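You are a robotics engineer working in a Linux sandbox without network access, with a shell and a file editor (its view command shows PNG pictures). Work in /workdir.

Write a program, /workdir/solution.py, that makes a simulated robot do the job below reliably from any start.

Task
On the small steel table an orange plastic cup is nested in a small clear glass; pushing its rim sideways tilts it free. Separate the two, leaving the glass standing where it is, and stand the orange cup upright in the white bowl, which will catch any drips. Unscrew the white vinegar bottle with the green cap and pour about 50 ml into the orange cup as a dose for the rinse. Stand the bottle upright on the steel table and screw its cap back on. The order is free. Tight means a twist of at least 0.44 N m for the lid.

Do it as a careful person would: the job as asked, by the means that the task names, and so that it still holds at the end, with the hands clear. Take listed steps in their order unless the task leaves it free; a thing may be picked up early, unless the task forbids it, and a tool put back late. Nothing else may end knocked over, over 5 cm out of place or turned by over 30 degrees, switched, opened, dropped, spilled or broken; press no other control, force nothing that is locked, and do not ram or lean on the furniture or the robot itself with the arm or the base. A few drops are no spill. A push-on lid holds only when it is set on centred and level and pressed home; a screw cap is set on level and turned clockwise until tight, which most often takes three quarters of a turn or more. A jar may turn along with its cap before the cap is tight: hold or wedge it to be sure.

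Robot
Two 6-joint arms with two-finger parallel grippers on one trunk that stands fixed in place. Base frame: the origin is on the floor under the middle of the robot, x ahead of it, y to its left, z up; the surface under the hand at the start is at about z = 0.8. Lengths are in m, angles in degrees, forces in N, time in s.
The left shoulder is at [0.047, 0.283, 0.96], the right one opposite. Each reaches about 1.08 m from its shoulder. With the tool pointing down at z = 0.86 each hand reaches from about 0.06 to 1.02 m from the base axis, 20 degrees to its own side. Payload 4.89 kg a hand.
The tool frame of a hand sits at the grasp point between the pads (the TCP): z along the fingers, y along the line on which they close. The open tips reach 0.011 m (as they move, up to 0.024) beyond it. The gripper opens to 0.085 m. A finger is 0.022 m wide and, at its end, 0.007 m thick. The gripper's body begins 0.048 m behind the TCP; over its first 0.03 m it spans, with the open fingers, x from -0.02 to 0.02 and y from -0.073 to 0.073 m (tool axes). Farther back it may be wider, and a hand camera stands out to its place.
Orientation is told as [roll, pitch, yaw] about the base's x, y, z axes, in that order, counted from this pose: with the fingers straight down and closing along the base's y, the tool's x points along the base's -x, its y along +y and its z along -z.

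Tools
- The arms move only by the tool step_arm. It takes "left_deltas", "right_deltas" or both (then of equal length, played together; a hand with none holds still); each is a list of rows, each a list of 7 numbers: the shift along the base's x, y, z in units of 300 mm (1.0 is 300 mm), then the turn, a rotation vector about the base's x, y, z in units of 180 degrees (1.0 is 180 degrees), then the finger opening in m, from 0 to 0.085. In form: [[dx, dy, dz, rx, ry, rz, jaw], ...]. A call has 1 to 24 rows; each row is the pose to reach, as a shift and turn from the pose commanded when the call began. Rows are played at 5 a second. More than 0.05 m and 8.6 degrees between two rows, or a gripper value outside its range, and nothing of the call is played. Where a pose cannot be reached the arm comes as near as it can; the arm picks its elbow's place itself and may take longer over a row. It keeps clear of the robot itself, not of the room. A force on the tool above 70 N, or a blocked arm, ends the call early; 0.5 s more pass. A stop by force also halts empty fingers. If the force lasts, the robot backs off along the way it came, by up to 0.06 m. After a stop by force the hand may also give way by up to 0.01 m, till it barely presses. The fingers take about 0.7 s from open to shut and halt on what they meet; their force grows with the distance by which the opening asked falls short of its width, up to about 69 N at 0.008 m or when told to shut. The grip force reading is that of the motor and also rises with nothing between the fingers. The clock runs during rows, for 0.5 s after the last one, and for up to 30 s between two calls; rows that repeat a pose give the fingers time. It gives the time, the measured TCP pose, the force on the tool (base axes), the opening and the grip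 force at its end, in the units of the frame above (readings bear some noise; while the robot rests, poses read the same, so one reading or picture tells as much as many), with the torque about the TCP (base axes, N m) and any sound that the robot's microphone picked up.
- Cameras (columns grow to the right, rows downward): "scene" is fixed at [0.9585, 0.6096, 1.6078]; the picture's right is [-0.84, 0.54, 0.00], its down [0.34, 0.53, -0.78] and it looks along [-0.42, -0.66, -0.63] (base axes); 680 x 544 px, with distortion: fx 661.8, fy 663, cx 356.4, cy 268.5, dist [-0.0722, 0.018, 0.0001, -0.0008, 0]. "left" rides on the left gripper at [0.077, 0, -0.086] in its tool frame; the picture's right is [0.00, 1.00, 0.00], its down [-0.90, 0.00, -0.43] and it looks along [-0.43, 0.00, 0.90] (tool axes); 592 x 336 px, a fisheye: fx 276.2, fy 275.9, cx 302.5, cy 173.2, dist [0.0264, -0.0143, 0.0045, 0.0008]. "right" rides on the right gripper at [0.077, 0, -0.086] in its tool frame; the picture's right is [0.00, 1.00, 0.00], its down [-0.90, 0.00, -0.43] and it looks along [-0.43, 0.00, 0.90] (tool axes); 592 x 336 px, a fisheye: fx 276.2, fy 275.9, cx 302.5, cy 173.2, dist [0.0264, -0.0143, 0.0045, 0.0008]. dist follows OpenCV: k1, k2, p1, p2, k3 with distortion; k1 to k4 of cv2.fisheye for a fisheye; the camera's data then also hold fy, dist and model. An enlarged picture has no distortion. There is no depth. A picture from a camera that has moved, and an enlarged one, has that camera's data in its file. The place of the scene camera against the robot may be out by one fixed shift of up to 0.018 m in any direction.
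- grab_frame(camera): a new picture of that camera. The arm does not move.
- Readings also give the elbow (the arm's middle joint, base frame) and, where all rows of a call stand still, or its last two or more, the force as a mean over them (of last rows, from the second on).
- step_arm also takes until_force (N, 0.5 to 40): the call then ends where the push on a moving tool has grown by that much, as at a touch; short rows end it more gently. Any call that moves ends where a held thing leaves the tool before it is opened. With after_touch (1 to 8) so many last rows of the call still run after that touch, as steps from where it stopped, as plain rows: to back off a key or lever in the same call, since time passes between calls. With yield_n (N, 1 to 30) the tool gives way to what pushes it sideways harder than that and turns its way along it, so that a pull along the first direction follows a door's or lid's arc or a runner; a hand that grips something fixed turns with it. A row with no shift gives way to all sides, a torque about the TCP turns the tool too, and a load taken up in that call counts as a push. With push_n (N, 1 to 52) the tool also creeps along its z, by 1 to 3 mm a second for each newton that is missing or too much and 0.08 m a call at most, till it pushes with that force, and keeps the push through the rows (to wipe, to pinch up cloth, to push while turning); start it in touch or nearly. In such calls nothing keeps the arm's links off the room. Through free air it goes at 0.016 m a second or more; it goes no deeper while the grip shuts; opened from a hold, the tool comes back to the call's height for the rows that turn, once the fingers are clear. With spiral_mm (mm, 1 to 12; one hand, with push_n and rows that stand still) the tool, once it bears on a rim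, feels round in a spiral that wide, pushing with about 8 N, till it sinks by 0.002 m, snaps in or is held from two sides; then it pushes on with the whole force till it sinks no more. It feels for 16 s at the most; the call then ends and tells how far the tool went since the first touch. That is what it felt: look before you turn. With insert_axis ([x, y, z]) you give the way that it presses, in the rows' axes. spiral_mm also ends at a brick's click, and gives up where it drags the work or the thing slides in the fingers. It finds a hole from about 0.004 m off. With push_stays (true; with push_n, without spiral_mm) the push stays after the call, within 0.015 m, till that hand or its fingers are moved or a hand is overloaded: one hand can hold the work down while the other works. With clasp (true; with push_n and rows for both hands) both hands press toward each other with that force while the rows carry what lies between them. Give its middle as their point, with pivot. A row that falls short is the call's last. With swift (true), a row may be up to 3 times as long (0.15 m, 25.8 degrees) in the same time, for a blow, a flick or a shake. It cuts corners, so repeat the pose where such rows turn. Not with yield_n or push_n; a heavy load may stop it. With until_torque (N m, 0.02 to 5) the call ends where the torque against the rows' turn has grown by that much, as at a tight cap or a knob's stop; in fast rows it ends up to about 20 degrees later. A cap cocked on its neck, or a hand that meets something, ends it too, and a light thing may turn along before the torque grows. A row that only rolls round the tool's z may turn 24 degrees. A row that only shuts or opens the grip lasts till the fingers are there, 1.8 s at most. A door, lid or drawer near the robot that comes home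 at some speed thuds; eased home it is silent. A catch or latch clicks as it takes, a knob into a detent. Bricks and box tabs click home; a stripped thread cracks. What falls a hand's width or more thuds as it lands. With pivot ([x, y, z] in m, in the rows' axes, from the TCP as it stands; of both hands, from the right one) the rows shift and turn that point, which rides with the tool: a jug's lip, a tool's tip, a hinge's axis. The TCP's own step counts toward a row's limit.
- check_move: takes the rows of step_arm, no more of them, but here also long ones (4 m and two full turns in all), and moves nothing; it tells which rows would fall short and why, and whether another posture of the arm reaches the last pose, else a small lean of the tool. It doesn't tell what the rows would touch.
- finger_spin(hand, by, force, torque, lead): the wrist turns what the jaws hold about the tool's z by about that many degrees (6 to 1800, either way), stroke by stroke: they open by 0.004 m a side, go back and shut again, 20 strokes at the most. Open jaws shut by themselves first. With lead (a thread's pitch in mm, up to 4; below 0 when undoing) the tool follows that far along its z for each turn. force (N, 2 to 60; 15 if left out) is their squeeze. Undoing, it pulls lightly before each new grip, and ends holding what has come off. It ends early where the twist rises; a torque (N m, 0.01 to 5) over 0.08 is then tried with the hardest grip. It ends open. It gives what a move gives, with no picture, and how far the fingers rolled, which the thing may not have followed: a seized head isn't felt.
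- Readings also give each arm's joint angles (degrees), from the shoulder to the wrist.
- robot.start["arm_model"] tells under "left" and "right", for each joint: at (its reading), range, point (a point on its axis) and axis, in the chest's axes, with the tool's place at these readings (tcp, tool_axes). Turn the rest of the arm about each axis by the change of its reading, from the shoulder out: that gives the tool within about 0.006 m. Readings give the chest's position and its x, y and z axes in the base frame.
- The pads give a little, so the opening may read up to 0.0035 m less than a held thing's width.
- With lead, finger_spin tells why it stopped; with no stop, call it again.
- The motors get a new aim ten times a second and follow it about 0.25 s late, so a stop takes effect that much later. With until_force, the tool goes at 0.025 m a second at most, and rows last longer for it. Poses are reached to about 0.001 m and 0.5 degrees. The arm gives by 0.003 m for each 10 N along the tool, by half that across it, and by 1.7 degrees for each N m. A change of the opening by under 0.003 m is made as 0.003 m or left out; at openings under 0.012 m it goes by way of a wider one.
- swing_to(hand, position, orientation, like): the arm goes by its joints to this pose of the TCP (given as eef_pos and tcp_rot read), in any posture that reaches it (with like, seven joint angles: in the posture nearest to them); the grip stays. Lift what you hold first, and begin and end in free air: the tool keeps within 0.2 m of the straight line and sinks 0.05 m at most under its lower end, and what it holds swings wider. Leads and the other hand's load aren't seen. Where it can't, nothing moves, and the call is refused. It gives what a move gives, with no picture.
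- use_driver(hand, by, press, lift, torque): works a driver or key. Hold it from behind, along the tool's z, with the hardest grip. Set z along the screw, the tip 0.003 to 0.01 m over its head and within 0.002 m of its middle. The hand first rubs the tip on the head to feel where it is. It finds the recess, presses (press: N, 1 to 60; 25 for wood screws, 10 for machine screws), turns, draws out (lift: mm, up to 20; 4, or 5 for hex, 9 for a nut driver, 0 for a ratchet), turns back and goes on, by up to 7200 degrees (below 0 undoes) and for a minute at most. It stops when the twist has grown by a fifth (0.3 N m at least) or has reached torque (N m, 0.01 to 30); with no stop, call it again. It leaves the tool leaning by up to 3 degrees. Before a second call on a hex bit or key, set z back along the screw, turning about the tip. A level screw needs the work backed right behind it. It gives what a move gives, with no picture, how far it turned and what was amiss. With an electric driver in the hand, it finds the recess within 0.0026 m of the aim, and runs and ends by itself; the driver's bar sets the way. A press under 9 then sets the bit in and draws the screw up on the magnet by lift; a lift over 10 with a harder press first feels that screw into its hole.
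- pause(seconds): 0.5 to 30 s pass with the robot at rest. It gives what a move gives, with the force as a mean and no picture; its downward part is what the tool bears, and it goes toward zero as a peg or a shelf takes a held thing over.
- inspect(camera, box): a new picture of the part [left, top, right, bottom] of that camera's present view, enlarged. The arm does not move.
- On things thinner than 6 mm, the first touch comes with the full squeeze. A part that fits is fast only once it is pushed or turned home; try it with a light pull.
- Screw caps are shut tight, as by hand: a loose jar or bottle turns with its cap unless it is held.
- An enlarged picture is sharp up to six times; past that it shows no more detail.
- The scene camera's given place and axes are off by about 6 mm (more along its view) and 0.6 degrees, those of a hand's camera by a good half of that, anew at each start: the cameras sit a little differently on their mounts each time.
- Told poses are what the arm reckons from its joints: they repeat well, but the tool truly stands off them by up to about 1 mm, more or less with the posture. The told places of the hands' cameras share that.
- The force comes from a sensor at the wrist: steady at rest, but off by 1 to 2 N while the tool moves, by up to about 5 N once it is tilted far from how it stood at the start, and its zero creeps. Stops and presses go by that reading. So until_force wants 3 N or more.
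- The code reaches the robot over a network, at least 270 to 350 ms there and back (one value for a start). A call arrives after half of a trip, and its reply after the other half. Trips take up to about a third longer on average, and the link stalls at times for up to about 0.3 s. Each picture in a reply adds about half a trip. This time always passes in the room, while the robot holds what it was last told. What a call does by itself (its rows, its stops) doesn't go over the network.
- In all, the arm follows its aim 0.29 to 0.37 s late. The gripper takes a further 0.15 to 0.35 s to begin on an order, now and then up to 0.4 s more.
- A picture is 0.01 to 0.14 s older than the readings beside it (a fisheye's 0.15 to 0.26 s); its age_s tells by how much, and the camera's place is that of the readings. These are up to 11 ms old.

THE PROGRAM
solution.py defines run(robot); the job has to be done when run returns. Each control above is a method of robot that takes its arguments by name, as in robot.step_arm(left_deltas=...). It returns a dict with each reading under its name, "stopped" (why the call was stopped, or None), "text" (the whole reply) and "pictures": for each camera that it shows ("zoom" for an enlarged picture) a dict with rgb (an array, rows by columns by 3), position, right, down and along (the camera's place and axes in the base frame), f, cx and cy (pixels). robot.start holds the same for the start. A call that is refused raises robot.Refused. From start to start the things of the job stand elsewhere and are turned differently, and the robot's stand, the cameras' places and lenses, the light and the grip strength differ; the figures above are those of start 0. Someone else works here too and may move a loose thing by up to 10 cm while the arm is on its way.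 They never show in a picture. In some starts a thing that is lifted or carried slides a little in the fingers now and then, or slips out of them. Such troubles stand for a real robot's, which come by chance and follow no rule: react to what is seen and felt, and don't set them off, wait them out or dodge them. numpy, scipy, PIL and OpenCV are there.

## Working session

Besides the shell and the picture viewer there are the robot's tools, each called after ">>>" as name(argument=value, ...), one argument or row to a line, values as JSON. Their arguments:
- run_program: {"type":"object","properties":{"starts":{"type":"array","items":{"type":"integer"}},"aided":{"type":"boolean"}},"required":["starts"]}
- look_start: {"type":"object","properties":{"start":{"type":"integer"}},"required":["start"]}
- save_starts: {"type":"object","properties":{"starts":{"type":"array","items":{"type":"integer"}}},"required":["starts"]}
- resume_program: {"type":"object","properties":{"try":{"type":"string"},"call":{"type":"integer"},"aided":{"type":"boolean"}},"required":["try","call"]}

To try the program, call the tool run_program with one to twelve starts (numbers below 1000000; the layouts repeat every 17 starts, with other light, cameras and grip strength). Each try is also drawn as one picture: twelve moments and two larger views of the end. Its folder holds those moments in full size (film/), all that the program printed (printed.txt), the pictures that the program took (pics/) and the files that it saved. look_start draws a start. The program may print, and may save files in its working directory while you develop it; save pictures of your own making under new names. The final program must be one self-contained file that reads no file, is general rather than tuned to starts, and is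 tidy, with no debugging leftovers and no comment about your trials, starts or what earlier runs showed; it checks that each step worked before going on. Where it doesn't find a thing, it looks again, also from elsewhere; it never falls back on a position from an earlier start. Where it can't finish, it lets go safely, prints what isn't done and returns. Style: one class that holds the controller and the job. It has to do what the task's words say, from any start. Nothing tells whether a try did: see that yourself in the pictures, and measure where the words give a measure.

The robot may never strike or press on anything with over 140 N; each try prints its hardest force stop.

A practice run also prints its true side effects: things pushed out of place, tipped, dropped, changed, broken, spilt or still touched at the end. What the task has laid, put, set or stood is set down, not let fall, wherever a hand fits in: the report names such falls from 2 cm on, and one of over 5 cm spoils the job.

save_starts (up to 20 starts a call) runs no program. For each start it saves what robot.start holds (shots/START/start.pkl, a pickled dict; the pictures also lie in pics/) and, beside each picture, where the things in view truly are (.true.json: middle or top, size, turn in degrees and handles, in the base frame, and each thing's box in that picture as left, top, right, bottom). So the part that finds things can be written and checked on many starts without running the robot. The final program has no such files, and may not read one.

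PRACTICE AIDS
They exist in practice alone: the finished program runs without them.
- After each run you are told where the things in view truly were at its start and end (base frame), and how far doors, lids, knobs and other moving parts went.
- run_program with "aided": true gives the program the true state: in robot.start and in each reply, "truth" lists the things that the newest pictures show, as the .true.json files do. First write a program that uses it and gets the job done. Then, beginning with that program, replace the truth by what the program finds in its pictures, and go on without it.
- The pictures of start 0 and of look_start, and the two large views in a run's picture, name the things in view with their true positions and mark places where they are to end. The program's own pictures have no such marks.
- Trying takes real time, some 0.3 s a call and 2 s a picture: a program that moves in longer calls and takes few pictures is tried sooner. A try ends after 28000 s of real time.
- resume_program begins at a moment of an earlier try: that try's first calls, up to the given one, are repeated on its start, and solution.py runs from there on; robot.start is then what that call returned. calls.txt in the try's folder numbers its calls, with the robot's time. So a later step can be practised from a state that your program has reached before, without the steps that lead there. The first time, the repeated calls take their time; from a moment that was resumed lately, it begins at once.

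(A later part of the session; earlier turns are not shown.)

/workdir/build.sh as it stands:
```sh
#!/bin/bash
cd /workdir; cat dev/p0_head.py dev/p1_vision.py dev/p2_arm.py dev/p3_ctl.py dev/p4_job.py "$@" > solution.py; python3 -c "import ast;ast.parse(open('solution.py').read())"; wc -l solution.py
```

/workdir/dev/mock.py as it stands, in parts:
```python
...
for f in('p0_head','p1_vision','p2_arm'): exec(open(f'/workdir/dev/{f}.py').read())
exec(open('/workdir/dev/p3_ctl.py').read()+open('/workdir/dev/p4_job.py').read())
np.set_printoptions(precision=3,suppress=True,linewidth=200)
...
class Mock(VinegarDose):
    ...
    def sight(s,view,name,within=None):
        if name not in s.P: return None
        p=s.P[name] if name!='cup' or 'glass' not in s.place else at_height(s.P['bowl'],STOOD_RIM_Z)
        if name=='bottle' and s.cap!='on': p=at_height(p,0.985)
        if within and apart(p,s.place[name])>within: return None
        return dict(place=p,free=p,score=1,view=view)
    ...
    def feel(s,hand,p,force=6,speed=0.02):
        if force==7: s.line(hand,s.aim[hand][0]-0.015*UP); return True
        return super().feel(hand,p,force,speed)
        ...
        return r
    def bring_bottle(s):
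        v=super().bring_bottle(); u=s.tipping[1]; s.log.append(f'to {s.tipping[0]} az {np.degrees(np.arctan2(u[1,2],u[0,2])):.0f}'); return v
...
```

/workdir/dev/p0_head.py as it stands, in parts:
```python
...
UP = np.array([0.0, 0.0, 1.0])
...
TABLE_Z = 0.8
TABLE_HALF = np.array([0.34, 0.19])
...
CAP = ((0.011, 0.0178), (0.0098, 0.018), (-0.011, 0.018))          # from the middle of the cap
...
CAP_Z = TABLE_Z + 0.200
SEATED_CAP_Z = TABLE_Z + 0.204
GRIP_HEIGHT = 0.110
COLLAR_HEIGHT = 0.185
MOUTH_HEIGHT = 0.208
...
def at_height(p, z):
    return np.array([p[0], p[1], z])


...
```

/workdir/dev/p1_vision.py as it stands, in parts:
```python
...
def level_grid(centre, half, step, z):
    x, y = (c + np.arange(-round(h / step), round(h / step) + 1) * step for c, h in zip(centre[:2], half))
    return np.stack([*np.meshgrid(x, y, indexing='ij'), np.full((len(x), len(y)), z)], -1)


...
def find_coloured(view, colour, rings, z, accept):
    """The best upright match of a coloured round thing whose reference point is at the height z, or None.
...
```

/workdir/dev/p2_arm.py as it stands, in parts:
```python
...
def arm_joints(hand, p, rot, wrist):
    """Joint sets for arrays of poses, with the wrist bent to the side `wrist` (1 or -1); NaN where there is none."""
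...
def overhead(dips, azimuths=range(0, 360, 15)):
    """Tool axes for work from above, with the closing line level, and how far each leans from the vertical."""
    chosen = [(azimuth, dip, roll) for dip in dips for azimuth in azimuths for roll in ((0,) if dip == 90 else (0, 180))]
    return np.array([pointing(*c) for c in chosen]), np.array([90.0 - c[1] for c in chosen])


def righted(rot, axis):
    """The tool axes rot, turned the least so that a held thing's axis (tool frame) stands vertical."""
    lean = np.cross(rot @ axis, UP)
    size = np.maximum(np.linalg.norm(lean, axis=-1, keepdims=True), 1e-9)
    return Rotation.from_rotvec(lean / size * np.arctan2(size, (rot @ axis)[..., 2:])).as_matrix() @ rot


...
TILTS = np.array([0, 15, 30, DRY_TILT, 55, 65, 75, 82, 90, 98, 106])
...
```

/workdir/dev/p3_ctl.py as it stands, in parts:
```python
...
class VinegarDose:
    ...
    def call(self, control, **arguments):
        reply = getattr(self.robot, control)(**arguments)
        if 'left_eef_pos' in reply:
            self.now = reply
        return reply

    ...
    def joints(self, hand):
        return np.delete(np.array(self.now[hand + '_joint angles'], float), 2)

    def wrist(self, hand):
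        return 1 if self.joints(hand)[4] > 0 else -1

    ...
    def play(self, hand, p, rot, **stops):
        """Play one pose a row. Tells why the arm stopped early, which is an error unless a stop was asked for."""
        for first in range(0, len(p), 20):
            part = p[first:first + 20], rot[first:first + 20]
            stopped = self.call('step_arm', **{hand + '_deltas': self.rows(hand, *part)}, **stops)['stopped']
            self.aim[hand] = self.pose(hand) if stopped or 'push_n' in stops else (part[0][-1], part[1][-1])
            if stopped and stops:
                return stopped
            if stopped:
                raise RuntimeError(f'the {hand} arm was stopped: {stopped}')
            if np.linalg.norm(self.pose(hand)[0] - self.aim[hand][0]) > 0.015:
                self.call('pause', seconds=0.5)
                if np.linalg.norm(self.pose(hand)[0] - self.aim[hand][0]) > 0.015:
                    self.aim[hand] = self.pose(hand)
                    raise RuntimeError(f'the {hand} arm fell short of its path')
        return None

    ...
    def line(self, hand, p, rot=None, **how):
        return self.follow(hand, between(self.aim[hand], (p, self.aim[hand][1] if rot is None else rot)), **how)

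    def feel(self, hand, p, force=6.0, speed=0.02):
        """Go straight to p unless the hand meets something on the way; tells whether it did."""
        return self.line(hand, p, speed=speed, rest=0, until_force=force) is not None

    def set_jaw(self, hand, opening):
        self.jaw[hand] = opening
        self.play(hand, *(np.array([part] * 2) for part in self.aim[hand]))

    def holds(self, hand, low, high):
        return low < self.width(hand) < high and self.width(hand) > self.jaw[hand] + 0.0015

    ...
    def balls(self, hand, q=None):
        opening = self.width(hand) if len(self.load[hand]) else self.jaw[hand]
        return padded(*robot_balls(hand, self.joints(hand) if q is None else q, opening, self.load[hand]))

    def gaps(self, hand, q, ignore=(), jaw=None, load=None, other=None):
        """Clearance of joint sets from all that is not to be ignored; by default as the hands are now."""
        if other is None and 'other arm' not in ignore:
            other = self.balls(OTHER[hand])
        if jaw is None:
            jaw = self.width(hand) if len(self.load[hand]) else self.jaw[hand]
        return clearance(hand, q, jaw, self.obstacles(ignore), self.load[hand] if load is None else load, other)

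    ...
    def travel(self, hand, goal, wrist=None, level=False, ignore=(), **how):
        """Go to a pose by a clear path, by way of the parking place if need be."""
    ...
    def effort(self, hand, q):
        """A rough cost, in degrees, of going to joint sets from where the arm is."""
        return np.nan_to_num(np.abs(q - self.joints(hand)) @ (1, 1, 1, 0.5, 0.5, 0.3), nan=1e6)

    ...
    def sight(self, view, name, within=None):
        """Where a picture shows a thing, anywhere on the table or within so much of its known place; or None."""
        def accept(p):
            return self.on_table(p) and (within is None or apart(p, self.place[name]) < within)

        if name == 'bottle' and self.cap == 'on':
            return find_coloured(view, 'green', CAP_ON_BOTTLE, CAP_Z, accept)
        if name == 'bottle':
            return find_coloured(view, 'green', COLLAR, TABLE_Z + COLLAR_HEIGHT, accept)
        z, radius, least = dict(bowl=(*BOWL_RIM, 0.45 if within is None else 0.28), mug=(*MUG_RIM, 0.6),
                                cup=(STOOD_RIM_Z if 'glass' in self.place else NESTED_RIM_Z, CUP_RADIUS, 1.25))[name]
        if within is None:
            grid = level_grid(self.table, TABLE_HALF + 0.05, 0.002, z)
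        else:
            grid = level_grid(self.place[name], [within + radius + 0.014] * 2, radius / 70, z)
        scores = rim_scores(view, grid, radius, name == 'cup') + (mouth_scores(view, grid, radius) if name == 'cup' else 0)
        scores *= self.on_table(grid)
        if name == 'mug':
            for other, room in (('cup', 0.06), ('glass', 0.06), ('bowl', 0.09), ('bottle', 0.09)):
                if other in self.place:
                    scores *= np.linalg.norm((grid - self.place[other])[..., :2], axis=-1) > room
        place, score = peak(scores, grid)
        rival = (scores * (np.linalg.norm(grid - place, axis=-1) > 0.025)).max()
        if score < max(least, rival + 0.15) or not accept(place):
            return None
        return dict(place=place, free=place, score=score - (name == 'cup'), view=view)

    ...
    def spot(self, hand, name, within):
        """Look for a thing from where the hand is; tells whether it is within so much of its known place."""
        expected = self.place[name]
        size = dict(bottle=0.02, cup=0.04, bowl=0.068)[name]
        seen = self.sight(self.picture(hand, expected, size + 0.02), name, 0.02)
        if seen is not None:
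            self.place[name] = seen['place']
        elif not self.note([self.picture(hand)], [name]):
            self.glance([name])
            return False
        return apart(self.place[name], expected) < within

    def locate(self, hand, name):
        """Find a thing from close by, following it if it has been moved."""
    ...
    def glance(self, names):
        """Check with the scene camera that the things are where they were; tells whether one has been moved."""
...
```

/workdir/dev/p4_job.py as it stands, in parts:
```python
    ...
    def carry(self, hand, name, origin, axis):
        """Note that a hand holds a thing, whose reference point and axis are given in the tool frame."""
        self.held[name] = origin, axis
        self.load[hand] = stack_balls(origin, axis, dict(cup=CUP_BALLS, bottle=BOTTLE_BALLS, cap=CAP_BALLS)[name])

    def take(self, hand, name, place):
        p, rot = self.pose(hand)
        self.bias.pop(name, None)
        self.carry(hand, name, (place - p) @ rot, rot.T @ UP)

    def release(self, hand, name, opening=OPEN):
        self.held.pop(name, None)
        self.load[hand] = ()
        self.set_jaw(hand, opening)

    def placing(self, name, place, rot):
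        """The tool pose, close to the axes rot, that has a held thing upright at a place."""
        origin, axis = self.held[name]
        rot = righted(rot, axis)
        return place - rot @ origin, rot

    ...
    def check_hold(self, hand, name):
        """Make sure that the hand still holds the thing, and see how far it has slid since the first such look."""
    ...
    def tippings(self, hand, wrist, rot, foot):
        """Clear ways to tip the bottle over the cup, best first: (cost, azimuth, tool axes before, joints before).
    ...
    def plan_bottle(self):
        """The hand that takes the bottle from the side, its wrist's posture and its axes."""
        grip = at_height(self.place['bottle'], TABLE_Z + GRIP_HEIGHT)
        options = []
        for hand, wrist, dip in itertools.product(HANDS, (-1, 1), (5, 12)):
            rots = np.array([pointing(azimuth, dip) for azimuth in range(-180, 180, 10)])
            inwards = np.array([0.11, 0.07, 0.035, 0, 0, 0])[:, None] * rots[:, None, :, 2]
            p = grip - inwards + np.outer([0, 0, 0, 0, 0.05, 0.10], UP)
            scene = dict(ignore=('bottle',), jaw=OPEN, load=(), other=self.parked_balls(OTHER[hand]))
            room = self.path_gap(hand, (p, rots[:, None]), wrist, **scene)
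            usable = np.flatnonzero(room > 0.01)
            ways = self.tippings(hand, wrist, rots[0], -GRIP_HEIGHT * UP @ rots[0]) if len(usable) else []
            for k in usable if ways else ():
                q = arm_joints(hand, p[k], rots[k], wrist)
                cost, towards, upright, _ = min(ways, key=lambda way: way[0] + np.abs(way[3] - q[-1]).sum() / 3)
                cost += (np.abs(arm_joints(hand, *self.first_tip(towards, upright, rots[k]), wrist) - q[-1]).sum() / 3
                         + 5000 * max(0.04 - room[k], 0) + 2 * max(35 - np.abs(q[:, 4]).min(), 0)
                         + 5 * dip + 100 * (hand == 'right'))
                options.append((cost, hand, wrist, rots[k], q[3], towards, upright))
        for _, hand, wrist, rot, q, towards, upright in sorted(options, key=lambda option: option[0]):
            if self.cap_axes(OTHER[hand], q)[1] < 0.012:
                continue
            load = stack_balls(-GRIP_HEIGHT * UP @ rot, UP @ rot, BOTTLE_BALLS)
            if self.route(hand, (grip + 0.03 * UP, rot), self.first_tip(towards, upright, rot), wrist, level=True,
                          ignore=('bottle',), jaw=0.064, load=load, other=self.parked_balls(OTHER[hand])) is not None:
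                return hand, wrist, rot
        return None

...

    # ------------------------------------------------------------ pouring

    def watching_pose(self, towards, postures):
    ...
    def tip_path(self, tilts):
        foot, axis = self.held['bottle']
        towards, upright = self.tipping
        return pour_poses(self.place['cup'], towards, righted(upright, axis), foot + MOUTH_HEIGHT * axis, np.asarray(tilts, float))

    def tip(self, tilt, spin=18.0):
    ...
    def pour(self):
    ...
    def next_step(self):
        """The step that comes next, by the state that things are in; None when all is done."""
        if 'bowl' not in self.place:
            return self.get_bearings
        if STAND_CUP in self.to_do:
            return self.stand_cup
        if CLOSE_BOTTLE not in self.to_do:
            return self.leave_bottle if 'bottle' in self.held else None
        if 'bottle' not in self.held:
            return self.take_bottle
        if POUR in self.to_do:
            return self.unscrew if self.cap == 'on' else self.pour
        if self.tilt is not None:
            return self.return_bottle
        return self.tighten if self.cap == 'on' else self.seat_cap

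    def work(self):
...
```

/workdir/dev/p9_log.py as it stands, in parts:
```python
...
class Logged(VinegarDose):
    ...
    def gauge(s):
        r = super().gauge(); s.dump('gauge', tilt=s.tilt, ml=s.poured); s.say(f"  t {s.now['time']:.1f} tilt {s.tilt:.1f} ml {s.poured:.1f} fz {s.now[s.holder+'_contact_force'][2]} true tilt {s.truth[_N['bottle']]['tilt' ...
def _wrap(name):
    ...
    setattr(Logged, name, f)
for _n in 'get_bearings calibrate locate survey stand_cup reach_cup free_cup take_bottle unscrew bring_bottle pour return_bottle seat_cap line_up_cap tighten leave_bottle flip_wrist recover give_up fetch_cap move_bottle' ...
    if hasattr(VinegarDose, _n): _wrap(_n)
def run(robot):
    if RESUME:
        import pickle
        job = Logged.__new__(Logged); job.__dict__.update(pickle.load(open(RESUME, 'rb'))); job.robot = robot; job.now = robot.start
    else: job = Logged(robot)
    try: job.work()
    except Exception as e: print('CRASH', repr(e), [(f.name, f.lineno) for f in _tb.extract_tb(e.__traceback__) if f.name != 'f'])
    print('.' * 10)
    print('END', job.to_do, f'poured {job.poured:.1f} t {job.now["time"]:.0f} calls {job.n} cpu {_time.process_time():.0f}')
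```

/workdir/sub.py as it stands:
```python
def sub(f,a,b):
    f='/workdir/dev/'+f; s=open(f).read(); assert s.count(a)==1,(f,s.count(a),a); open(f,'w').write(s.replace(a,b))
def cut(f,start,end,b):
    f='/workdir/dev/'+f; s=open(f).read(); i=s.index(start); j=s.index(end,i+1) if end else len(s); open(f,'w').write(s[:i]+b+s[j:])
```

```bash
cd /workdir && cat > /tmp/ed1.py <<'EOF'
from sub import *
sub('p0_head.py', "SEATED_CAP_Z = TABLE_Z + 0.204\n", "SEATED_CAP_Z = TABLE_Z + 0.204\nLAID_CAP_Z = TABLE_Z + 0.011\n")
sub('p3_ctl.py', """        z, radius, least = dict(bowl""", """        if name == 'cap':
            return find_coloured(view, 'green', CAP, LAID_CAP_Z, accept)
        z, radius, least = dict(bowl""")
sub('p3_ctl.py', "size = dict(bottle=0.02, cup=0.04, bowl=0.068)[name]", "size = dict(bottle=0.02, cap=0.02, cup=0.04, bowl=0.068)[name]")
sub('p4_job.py', """    # ------------------------------------------------------------ pouring
""", '''    def cap_stations(self, places):
        """The best axes of the helping hand for setting the cap down at each of these places, and their cost."""
        hand = self.helper
        rots, _ = overhead((90,), range(0, 360, 20))
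        p = places[:, None, None] + np.outer([0.012, 0.06, 0.11], UP)
        q = arm_joints(hand, p, rots[:, None], 1)
        gap = self.gaps(hand, q, ('table', 'cap'), 0.06, ()).min(-1)
        cost = self.effort(hand, q[:, :, 0]) / 4 + np.where(gap > 0.008, 5000 * np.maximum(0.04 - gap, 0), 1e6)
        return rots[cost.argmin(1)], cost.min(1)

    def lay_cap(self):
        """Set the cap down on a free part of the table, out of the way of the pour."""
        hand = self.helper
        self.glance(['cup', 'bowl'])
        places = level_grid(self.table, TABLE_HALF - 0.05, 0.025, LAID_CAP_Z).reshape(-1, 3)
        from_bottle = np.linalg.norm((places - self.place['bottle'])[:, :2], axis=1)
        places, from_bottle = places[from_bottle < 0.26], from_bottle[from_bottle < 0.26]
        rots, cost = self.cap_stations(places)
        cost += 500 * from_bottle + 1500 * np.maximum(0.1 - (TABLE_HALF - np.abs(places - self.table)[:, :2]).min(1), 0)
        for _, towards, upright, _ in self.ways_to_pour()[:1]:
            self.tipping = towards, upright
            middles, radii = self.balls(self.holder, arm_joints(self.holder, *self.tip_path(TILTS), self.wrist(self.holder)))
            room = (np.linalg.norm(places[:, None, None] - middles, axis=-1) - radii).min((1, 2))
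            cost += 8000 * np.maximum(0.075 - room, 0)
        if cost.min() >= 1e6:
            raise RuntimeError('there is no free place for the cap')
        place, rot = places[cost.argmin()], rots[cost.argmin()]
        self.travel(hand, self.placing('cap', place + 0.035 * UP, rot), level=True, speed=0.12)
        self.check_hold(hand, 'cap')
        self.line(hand, *self.placing('cap', place + 0.012 * UP, rot), speed=0.04, rest=0)
        if not self.feel(hand, self.aim[hand][0] - 0.025 * UP, force=4, speed=0.012):
            raise RuntimeError('the cap does not meet the table')
        self.release(hand, 'cap', 0.06)
        self.cap, self.place['cap'] = 'loose', place
        self.line(hand, at_height(self.aim[hand][0], LAID_CAP_Z + 0.07), speed=0.08, rest=2)
        if not self.spot(hand, 'cap', 0.02):
            raise RuntimeError('the cap does not lie where it was put')

    def fetch_cap(self):
        """Take the cap from the table, centred and level in the fingers."""
        hand = self.helper
        self.glance(['cap'])
        for _ in range(4):
            expected = self.place['cap']
            (rot,), (cost,) = self.cap_stations(expected[None])
            if cost >= 1e6:
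                raise RuntimeError('the cap lies out of reach')
            self.jaw[hand] = 0.06
            self.travel(hand, (expected + 0.07 * UP, rot), wrist=1, rest=2)
            if self.spot(hand, 'cap', 0.02):
                self.line(hand, self.place['cap'] + 0.045 * UP, speed=0.06, rest=2)
                if (self.spot(hand, 'cap', 0.008) and not self.feel(hand, self.place['cap'] + 0.0125 * UP, force=5)
                        and self.spot(hand, 'cap', 0.004)):
                    break
                self.line(hand, at_height(self.aim[hand][0], LAID_CAP_Z + 0.07), speed=0.08)
            elif self.place['cap'] is expected:
                self.locate(hand, 'cap')
        else:
            raise RuntimeError('the fingers did not get round the cap')
        self.set_jaw(hand, 0.031)
        if not self.holds(hand, 0.03, 0.04):
            raise RuntimeError('the cap is not between the fingers')
        self.take(hand, 'cap', self.place.pop('cap'))
        self.carry(hand, 'cap', self.held['cap'][0] * (1, 0, 1), self.held['cap'][1])
        self.cap = 'held'
        self.check_hold(hand, 'cap')
        self.line(hand, self.aim[hand][0] + 0.04 * UP, speed=0.06, rest=0)

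    # ------------------------------------------------------------ pouring

    def ways_to_pour(self):
        hand = self.holder
        foot, axis = self.held['bottle']
        ways = self.tippings(hand, self.wrist(hand), righted(self.aim[hand][1], axis), foot)
        return sorted(ways, key=lambda way: way[0] + np.abs(way[3] - self.joints(hand)).sum() / 3)
''')
sub('p4_job.py', """            foot, axis = self.held['bottle']
            ways = self.tippings(hand, self.wrist(hand), righted(self.aim[hand][1], axis), foot)
            ways.sort(key=lambda way: way[0] + np.abs(way[3] - self.joints(hand)).sum() / 3)
""", """            ways = self.ways_to_pour()
""")
sub('p4_job.py', """            else:
                continue
            if self.tilt + change""", """            else:
                self.call('pause', seconds=0.5)
                continue
            if self.tilt + change""")
sub('p4_job.py', """            return self.unscrew if self.cap == 'on' else self.pour
        if self.tilt is not None:
            return self.return_bottle
        return self.tighten if self.cap == 'on' else self.seat_cap
""", """            return dict(on=self.unscrew, held=self.lay_cap, loose=self.pour)[self.cap]
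        if self.tilt is not None:
            return self.return_bottle
        return dict(loose=self.fetch_cap, held=self.seat_cap, on=self.tighten)[self.cap]
""")
sub('p9_log.py', "give_up fetch_cap", "give_up lay_cap fetch_cap")
sub('p9_log.py', "fz {s.now[s.holder+'_contact_force'][2]} ", "fz {s.now[s.holder+'_contact_force'][2]} mean {s.now.get(s.holder+'_mean force')} ")
sub('p9_log.py', "print('.' * 10)", "print('.' * 1900)")
sub('mock.py', """        if name not in s.P: return None
""", """        if name=='cap': return dict(place=s.place['cap'],free=s.place['cap'],score=1,view=view)
        if name not in s.P: return None
""")
sub('mock.py', """        if force==7: s.line""", """        if force==7 or (force==4 and speed==0.012): s.line""")
sub('mock.py', """    def bring_bottle(s):""", """    def lay_cap(s):
        super().lay_cap(); s.log.append(f"cap {s.place['cap'][:2]-s.place['bottle'][:2]}")
    def bring_bottle(s):""")
EOF
python3 /tmp/ed1.py && ./build.sh dev/p9_log.py && (OMP_NUM_THREADS=1 python3 dev/mock.py 0 1 2 3 4 5 6 7 8 > /tmp/m1.txt & OMP_NUM_THREADS=1 python3 dev/mock.py 9 10 11 12 13 14 15 16 > /tmp/m2.txt; wait; cat /tmp/m1.txt /tmp/m2.txt)
```

```text
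1630 solution.py
0 None  B [0.593 0.033] W [0.426 0.132] C [0.74 0.16] ok | cup:l lean 0 bot:l w-1 az 10 dip 5 (2.0s) cap [ 0.132 -0.053] to 75 az 5 | t 401 calls 215 cpu 7
1 None  B [0.316 0.163] W [0.582 0.14 ] C [0.74  0.211] ok | cup:l lean 0 bot:l w1 az -110 dip 5 (1.3s) cap [ 0.059 -0.133] to 315 az -115 | t 390 calls 211 cpu 4
2 None  B [ 0.362 -0.109] W [ 0.592 -0.169] C [0.74  0.002] ok | cup:l lean 0 bot:l w-1 az -50 dip 5 (0.9s) cap [0.138 0.164] to 270 az -20 | t 397 calls 215 cpu 3
3 None  B [0.438 0.035] W [0.569 0.072] C [ 0.79 -0.08] ok | cup:r lean 0 bot:l w-1 az -10 dip 5 (1.6s) cap [ 0.162 -0.105] to 60 az -10 | t 398 calls 216 cpu 5
4 None  B [0.281 0.167] W [ 0.453 -0.075] C [0.656 0.07 ] FAIL there is no free place for the cap @ lay_cap>lay_cap | cup:l lean 0 bot:r w1 az -180 dip 5 (1.0s) | t 185 calls 85 cpu 3
5 None  B [ 0.373 -0.097] W [0.727 0.081] C [ 0.79  -0.105] ok | cup:r lean 0 bot:l w-1 az -50 dip 5 (1.0s) cap [0.152 0.152] to 45 az -25 | t 401 calls 216 cpu 3
6 None  B [0.477 0.018] W [0.433 0.203] C [0.739 0.07 ] ok | cup:l lean 0 bot:l w1 az -140 dip 5 (1.1s) cap [ 0.198 -0.038] to 270 az -160 | t 403 calls 216 cpu 5
7 None  B [ 0.496 -0.111] W [0.669 0.105] C [ 0.74  -0.045] ok | cup:r lean 0 bot:l w-1 az -30 dip 5 (1.3s) cap [0.204 0.116] to 60 az -10 | t 402 calls 218 cpu 4
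8 None  B [ 0.435 -0.047] W [ 0.579 -0.105] C [ 0.754 -0.03 ] ok | cup:l lean 0 bot:l w-1 az -50 dip 5 (1.2s) cap [-0.085 -0.123] to 255 az -35 | t 394 calls 214 cpu 4
9 None  B [ 0.533 -0.152] W [0.422 0.065] C [ 0.761 -0.03 ] ok | cup:l lean 0 bot:l w-1 az -10 dip 5 (2.4s) cap [0.142 0.157] to 60 az -10 | t 409 calls 219 cpu 7
10 None  B [0.473 0.13 ] W [0.624 0.015] C [0.79  0.151] ok | cup:l lean 0 bot:l w1 az -140 dip 5 (1.5s) cap [-0.048 -0.125] to 300 az -130 | t 393 calls 214 cpu 6
11 None  B [0.583 0.119] W [0.414 0.079] C [ 0.78 -0.03] ok | cup:r lean 0 bot:l w1 az -130 dip 5 (1.7s) cap [ 0.017 -0.139] to 255 az -175 | t 389 calls 210 cpu 6
12 None  B [0.49  0.187] W [0.487 0.04 ] C [0.79  0.064] ok | cup:l lean 0 bot:l w1 az -120 dip 5 (1.9s) cap [ 0.16  -0.082] to 300 az -130 | t 394 calls 214 cpu 5
13 None  B [0.557 0.101] W [ 0.459 -0.031] C [ 0.79  -0.065] ok | cup:r lean 0 bot:l w1 az -140 dip 5 (1.5s) cap [ 0.068 -0.146] to 270 az -160 | t 386 calls 211 cpu 6
14 None  B [0.448 0.207] W [0.601 0.055] C [0.74  0.104] ok | cup:l lean 0 bot:l w1 az -130 dip 5 (1.1s) cap [-0.048 -0.127] to 300 az -130 | t 389 calls 211 cpu 4
15 None  B [0.485 0.24 ] W [ 0.586 -0.022] C [0.79 0.19] ok | cup:l lean 0 bot:l w1 az -130 dip 5 (1.1s) cap [-0.085 -0.11 ] to 300 az -130 | t 393 calls 212 cpu 4
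16 None  B [0.373 0.116] W [ 0.458 -0.025] C [0.676 0.02 ] ok | cup:l lean 0 bot:l w1 az -140 dip 5 (1.3s) cap [ 0.227 -0.011] to 300 az -130 | t 389 calls 212 cpu 4
```

>>> run_program(
  starts=[0,1,2,7],
  aided=true,
)

```text
start 0: the program ran to its end; ended at 465 s after 254 calls; force stops 0; side effects: open vinegar is still touched; open vinegar/cap is still touched; picture: runs/017_start0/film.png
truly, at the start (base frame, m): dosing cup middle [0.74, 0.16, 0.843], turned 90.0 degrees; breakfast bowl middle [0.426, 0.132, 0.827], turned -150.0 degrees; cleaning vinegar bottle middle [0.593, 0.033, 0.904], turned 105.0 degrees; ware table top [0.6, 0.03, 0.8], turned 90.0 degrees; lid middle [0.593, 0.033, 1.0], turned 105.0 degrees; stud press lever middle [0.599, -0.38, 1.089], turned to -0.0 degrees (shut 0.0, open 19.0); press ram middle [0.64, -0.38, 0.991], slid to -0.0 (shut 0.0, open 0.042); small glass middle [0.74, 0.16, 0.825], turned 90.0 degrees; apron strap middle [0.498, -0.375, 0.862], its own corners [[0.536, -0.509, 0.861], [0.544, -0.249, 0.861], [0.473, -0.243, 0.861], [0.464, -0.501, 0.862]], 100% lying open
truly, at the end (base frame, m): dosing cup middle [0.425, 0.132, 0.839], turned 70.0 degrees; breakfast bowl middle [0.426, 0.132, 0.827], turned -150.0 degrees; cleaning vinegar bottle middle [0.594, 0.033, 0.904], turned 106.0 degrees; ware table top [0.6, 0.03, 0.8], turned 90.0 degrees; lid middle [0.592, 0.035, 1.039], turned 22.0 degrees; small glass middle [0.74, 0.16, 0.825], turned 90.0 degrees; breakfast cup middle [0.86, 0.095, 0.838], turned 90.0 degrees; stud press lever middle [0.599, -0.38, 1.089], turned to -0.0 degrees (shut 0.0, open 19.0); apron strap middle [0.498, -0.375, 0.862], its own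 corners [[0.536, -0.509, 0.861], [0.544, -0.249, 0.861], [0.473, -0.243, 0.861], [0.464, -0.501, 0.862]], 100% lying open; press ram middle [0.64, -0.38, 0.991], slid to -0.0 (shut 0.0, open 0.042); softener bottle middle [0.89, -0.27, 0.989], turned -100.0 degrees; lid middle [0.89, -0.27, 1.11], turned -100.0 degrees
truly, parts that move: stud press lever turns from 0 (shut) to 19 (open) degrees: -0 at the start, -0 to -0 on the way, -0 at the end; press ram slides from 0 (shut) to 42 (open) mm: -0 at the start, -0 to -0 on the way, -0 at the end
95]     step_arm {'time': 462.2, 'the right tool went since the first touch': [-0.001, 0.0021, 0.0001]} [0.592, 0.0349, 1.0158] 0.0352 [0.593, 0.035, 1.004] | rolled None
[253 462 r1598]    hold cap True w 0.0352 [8.2 0.  4.8] [-0.003 -0.002 -1.   ] tilt 0.6 err [-8.7 -2.9  6.9] true tilt 1 true in tool [-0.9 -0.1 11.8]
[254 465 r1606]  raised RuntimeError('the cap does not sit down on the neck')
CRASH RuntimeError('the cap does not sit down on the neck') [('run', 1627), ('work', 1549), ('seat_cap', 1506)]
..................................................................................................................................................................................................................................................................................................................................................................................................................................................................................................................................................................................................................................................................................................................................................................................................................................................................................................................................................................................................................................................................................................................................................................................................................................................................................................................................................................................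..........................................................................................................................................................................................................................................................................................................................................................................................................................................................................................................................................................................................
END ['stand the bottle up and screw its cap tight'] poured 54.3 t 465 calls 254 cpu 18

start 1: the program ran to its end; ended at 473 s after 248 calls; force stops 0; side effects: none; picture: runs/017_start1/film.png
truly, at the start (base frame, m): dosing cup middle [0.74, 0.211, 0.843], turned 90.0 degrees; breakfast bowl middle [0.582, 0.14, 0.827], turned 32.0 degrees; cleaning vinegar bottle middle [0.316, 0.163, 0.904], turned 33.0 degrees; ware table top [0.6, 0.08, 0.8], turned 90.0 degrees; lid middle [0.316, 0.163, 1.0], turned 33.0 degrees; stud press lever middle [0.599, -0.33, 1.089], turned to -0.0 degrees (shut 0.0, open 19.0)
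truly, at the end (base frame, m): dosing cup middle [0.582, 0.141, 0.839], turned 75.0 degrees; breakfast bowl middle [0.582, 0.14, 0.827], turned 32.0 degrees; cleaning vinegar bottle middle [0.316, 0.165, 0.904], turned 25.0 degrees; ware table top [0.6, 0.08, 0.8], turned 90.0 degrees; stud press lever middle [0.599, -0.33, 1.089], turned to -0.0 degrees (shut 0.0, open 19.0); lid middle [0.316, 0.165, 1.001], turned 67.0 degrees; press ram middle [0.64, -0.33, 0.991], slid to -0.0 (shut 0.0, open 0.042); apron strap middle [0.498, -0.325, 0.862], its own corners [[0.536, -0.459, 0.861], [0.544, -0.199, 0.861], [0.473, -0.193, 0.861], [0.464, -0.451, 0.862]], 100% lying open
truly, parts that move: stud press lever turns from 0 (shut) to 19 (open) degrees: -0 at the start, -0 to -0 on the way, -0 at the end; press ram slides from 0 (shut) to 42 (open) mm: -0 at the start, -0 to -0 on the way, -0 at the end
rd: None
[238 420 r1483]    hold cap False w 0.0347 [-0.1  0.   8.6] [ 0.002  0.003 -1.   ] tilt 0.4 err [-0.   0.9 -0.8] true tilt 1 true in tool [ 0.7 -0.5  7.8]
[239 422 r1488] tighten
[241 454 r1565]    stop: the twist at the wrist rose to the torque asked for | heard: None
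[241 454 r1565]     finger_spin {'time': 454.4, 'fingers rolled': 259.0, 'strokes': 4} [0.3162, 0.165, 1.0119] 0.0521 [0.317, 0.165, 1.001] | rolled 259.0
[243 457 r1575]    see bottle right 0.02 [0.3171 0.1665 1.    ] sc 0.99 dz -0.5 err [0.1 1.5]
[243 457 r1575] leave_bottle
............................................................................................................................................................................................................................................................................................................................................................................................................................................................................................................................................................................................................................................................................................................................................................................................................................................................................................................................................................................................................................................................................................................................................................................................................................................................................................................................................................................................................................................................................................................................................................................................................................................................................................................................................................................................................................................................................................................................................................................
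END [] poured 53.3 t 473 calls 248 cpu 15

start 2: the program ran to its end; ended at 399 s after 213 calls; force stops 0; side effects: none; picture: runs/017_start2/film.png
truly, at the start (base frame, m): dosing cup middle [0.74, 0.002, 0.843], turned 90.0 degrees; breakfast bowl middle [0.592, -0.169, 0.827], turned -157.0 degrees; cleaning vinegar bottle middle [0.362, -0.109, 0.904], turned -152.0 degrees; ware table top [0.6, -0.02, 0.8], turned 90.0 degrees; stud press lever middle [0.599, -0.43, 1.089], turned to -0.0 degrees (shut 0.0, open 19.0); press ram middle [0.64, -0.43, 0.991], slid to -0.0 (shut 0.0, open 0.042); lid middle [0.362, -0.109, 1.0], turned -152.0 degrees; apron strap middle [0.498, -0.425, 0.862], its own corners [[0.536, -0.559, 0.861], [0.544, -0.299, 0.861], [0.473, -0.293, 0.861], [0.464, -0.551, 0.862]], 100% lying open; small glass middle [0.74, 0.002, 0.825], turned 90.0 degrees
truly, at the end (base frame, m): dosing cup middle [0.591, -0.17, 0.839], turned 76.0 degrees; breakfast bowl middle [0.592, -0.169, 0.827], turned -157.0 degrees; cleaning vinegar bottle middle [0.361, -0.109, 0.904], turned -155.0 degrees; ware table top [0.6, -0.02, 0.8], turned 90.0 degrees; lid middle [0.361, -0.109, 1.001], turned -104.0 degrees; stud press lever middle [0.599, -0.43, 1.089], turned to -0.0 degrees (shut 0.0, open 19.0); press ram middle [0.64, -0.43, 0.991], slid to -0.0 (shut 0.0, open 0.042); apron strap middle [0.498, -0.425, 0.862], its own corners [[0.536, -0.559, 0.861], [0.544, -0.299, 0.861], [0.473, -0.293, 0.861], [0.464, -0.551, 0.862]], 100% lying open
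truly, parts that move: stud press lever turns from 0 (shut) to 19 (open) degrees: -0 at the start, -0 to -0 on the way, -0 at the end; press ram slides from 0 (shut) to 42 (open) mm: -0 at the start, -0 to -0 on the way, -0 at the end
ne
[203 347 r1097]    hold cap False w 0.0351 [-0.2  0.  12.5] [-0.003 -0.002 -1.   ] tilt 0.0 err [-0.1 -0.  -0.2] true tilt 0 true in tool [-0.3  0.  12.3]
[204 349 r1103] tighten
[206 381 r1207]    stop: the twist at the wrist rose to the torque asked for | heard: None
[206 381 r1207]     finger_spin {'time': 381.0, 'fingers rolled': 262.0, 'strokes': 4} [0.362, -0.109, 1.0132] 0.0519 [0.362, -0.109, 1.001] | rolled 262.0
[208 384 r1221]    see bottle right 0.02 [ 0.361  -0.1085  1.    ] sc 1.00 dz -0.1 err [-0.   0.5]
[208 384 r1221] leave_bottle
.......................................................................................................................................................................................................................................................................................................................................................................................................................................................................................................................................................................................................................................................................................................................................................................................................................................................................................................................................................................................................................................................................................................................................................................................................................................................................................................................................................................................................................................................................................................................................................................................................................................................................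.....................................................................................................................................................................................................................................................................................................
END [] poured 53.8 t 398 calls 213 cpu 13

start 7: the program ran to its end; ended at 441 s after 234 calls; force stops 0; side effects: open vinegar is still touched; open vinegar/cap is still touched; picture: runs/017_start7/film.png
truly, at the start (base frame, m): dosing cup middle [0.74, -0.045, 0.843], turned 90.0 degrees; breakfast bowl middle [0.669, 0.105, 0.827], turned 104.0 degrees; cleaning vinegar bottle middle [0.496, -0.111, 0.904], turned -32.0 degrees; ware table top [0.6, 0.03, 0.8], turned 90.0 degrees; stud press lever middle [0.599, -0.38, 1.089], turned to -0.0 degrees (shut 0.0, open 19.0); press ram middle [0.64, -0.38, 0.991], slid to -0.0 (shut 0.0, open 0.042); lid middle [0.496, -0.111, 1.0], turned -32.0 degrees; apron strap middle [0.498, -0.375, 0.862], its own corners [[0.536, -0.509, 0.861], [0.544, -0.249, 0.861], [0.473, -0.243, 0.861], [0.464, -0.501, 0.862]], 100% lying open; lid middle [0.89, -0.27, 1.11], turned -100.0 degrees; softener bottle middle [0.89, -0.27, 0.989], turned -100.0 degrees; press stud middle [0.73, -0.485, 0.863], turned 90.0 degrees
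truly, at the end (base frame, m): dosing cup middle [0.669, 0.106, 0.839], turned 105.0 degrees; breakfast bowl middle [0.669, 0.105, 0.827], turned 104.0 degrees; cleaning vinegar bottle middle [0.498, -0.111, 0.904], turned -33.0 degrees; ware table top [0.6, 0.03, 0.8], turned 90.0 degrees; lid middle [0.5, -0.109, 1.04], turned 147.0 degrees; small glass middle [0.74, -0.045, 0.825], turned 90.0 degrees; apron strap middle [0.498, -0.375, 0.862], its own corners [[0.536, -0.509, 0.861], [0.544, -0.249, 0.861], [0.473, -0.243, 0.861], [0.464, -0.501, 0.862]], 100% lying open; stud press lever middle [0.599, -0.38, 1.089], turned to -0.0 degrees (shut 0.0, open 19.0); press ram middle [0.64, -0.38, 0.991], slid to -0.0 (shut 0.0, open 0.042); breakfast cup middle [0.86, -0.111, 0.838], turned 90.0 degrees; lid middle [0.89, -0.27, 1.11], turned -100.0 degrees; softener bottle middle [0.89, -0.27, 0.989], turned -100.0 degrees; press stud middle [0.73, -0.485, 0.863], turned 90.0 degrees
truly, parts that move: stud press lever turns from 0 (shut) to 19 (open) degrees: -0 at the start, -0 to -0 on the way, -0 at the end; press ram slides from 0 (shut) to 42 (open) mm: -0 at the start, -0 to -0 on the way, -0 at the end
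0]     step_arm {'time': 437.7, 'the right tool went since the first touch': [0.0003, -0.0003, 0.0]} [0.5001, -0.1104, 1.0156] 0.0352 [0.498, -0.111, 1.004] | rolled None
[233 438 r1514]    hold cap True w 0.0352 [8.2 0.  5. ] [-0.002  0.003 -1.   ] tilt 0.6 err [-5.7 -2.1  6.7] true tilt 0 true in tool [ 2.1  0.1 11.6]
[234 441 r1521]  raised RuntimeError('the cap does not sit down on the neck')
CRASH RuntimeError('the cap does not sit down on the neck') [('run', 1627), ('work', 1549), ('seat_cap', 1506)]
................................................................................................................................................................................................................................................................................................................................................................................................................................................................................................................................................................................................................................................................................................................................................................................................................................................................................................................................................................................................................................................................................................................................................................................................................................................................................................................................................................................................................................................................................................................................................................................................................................................................................................................................................................................................................................................................................................................................................................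............
END ['stand the bottle up and screw its cap tight'] poured 52.3 t 441 calls 234 cpu 16
```

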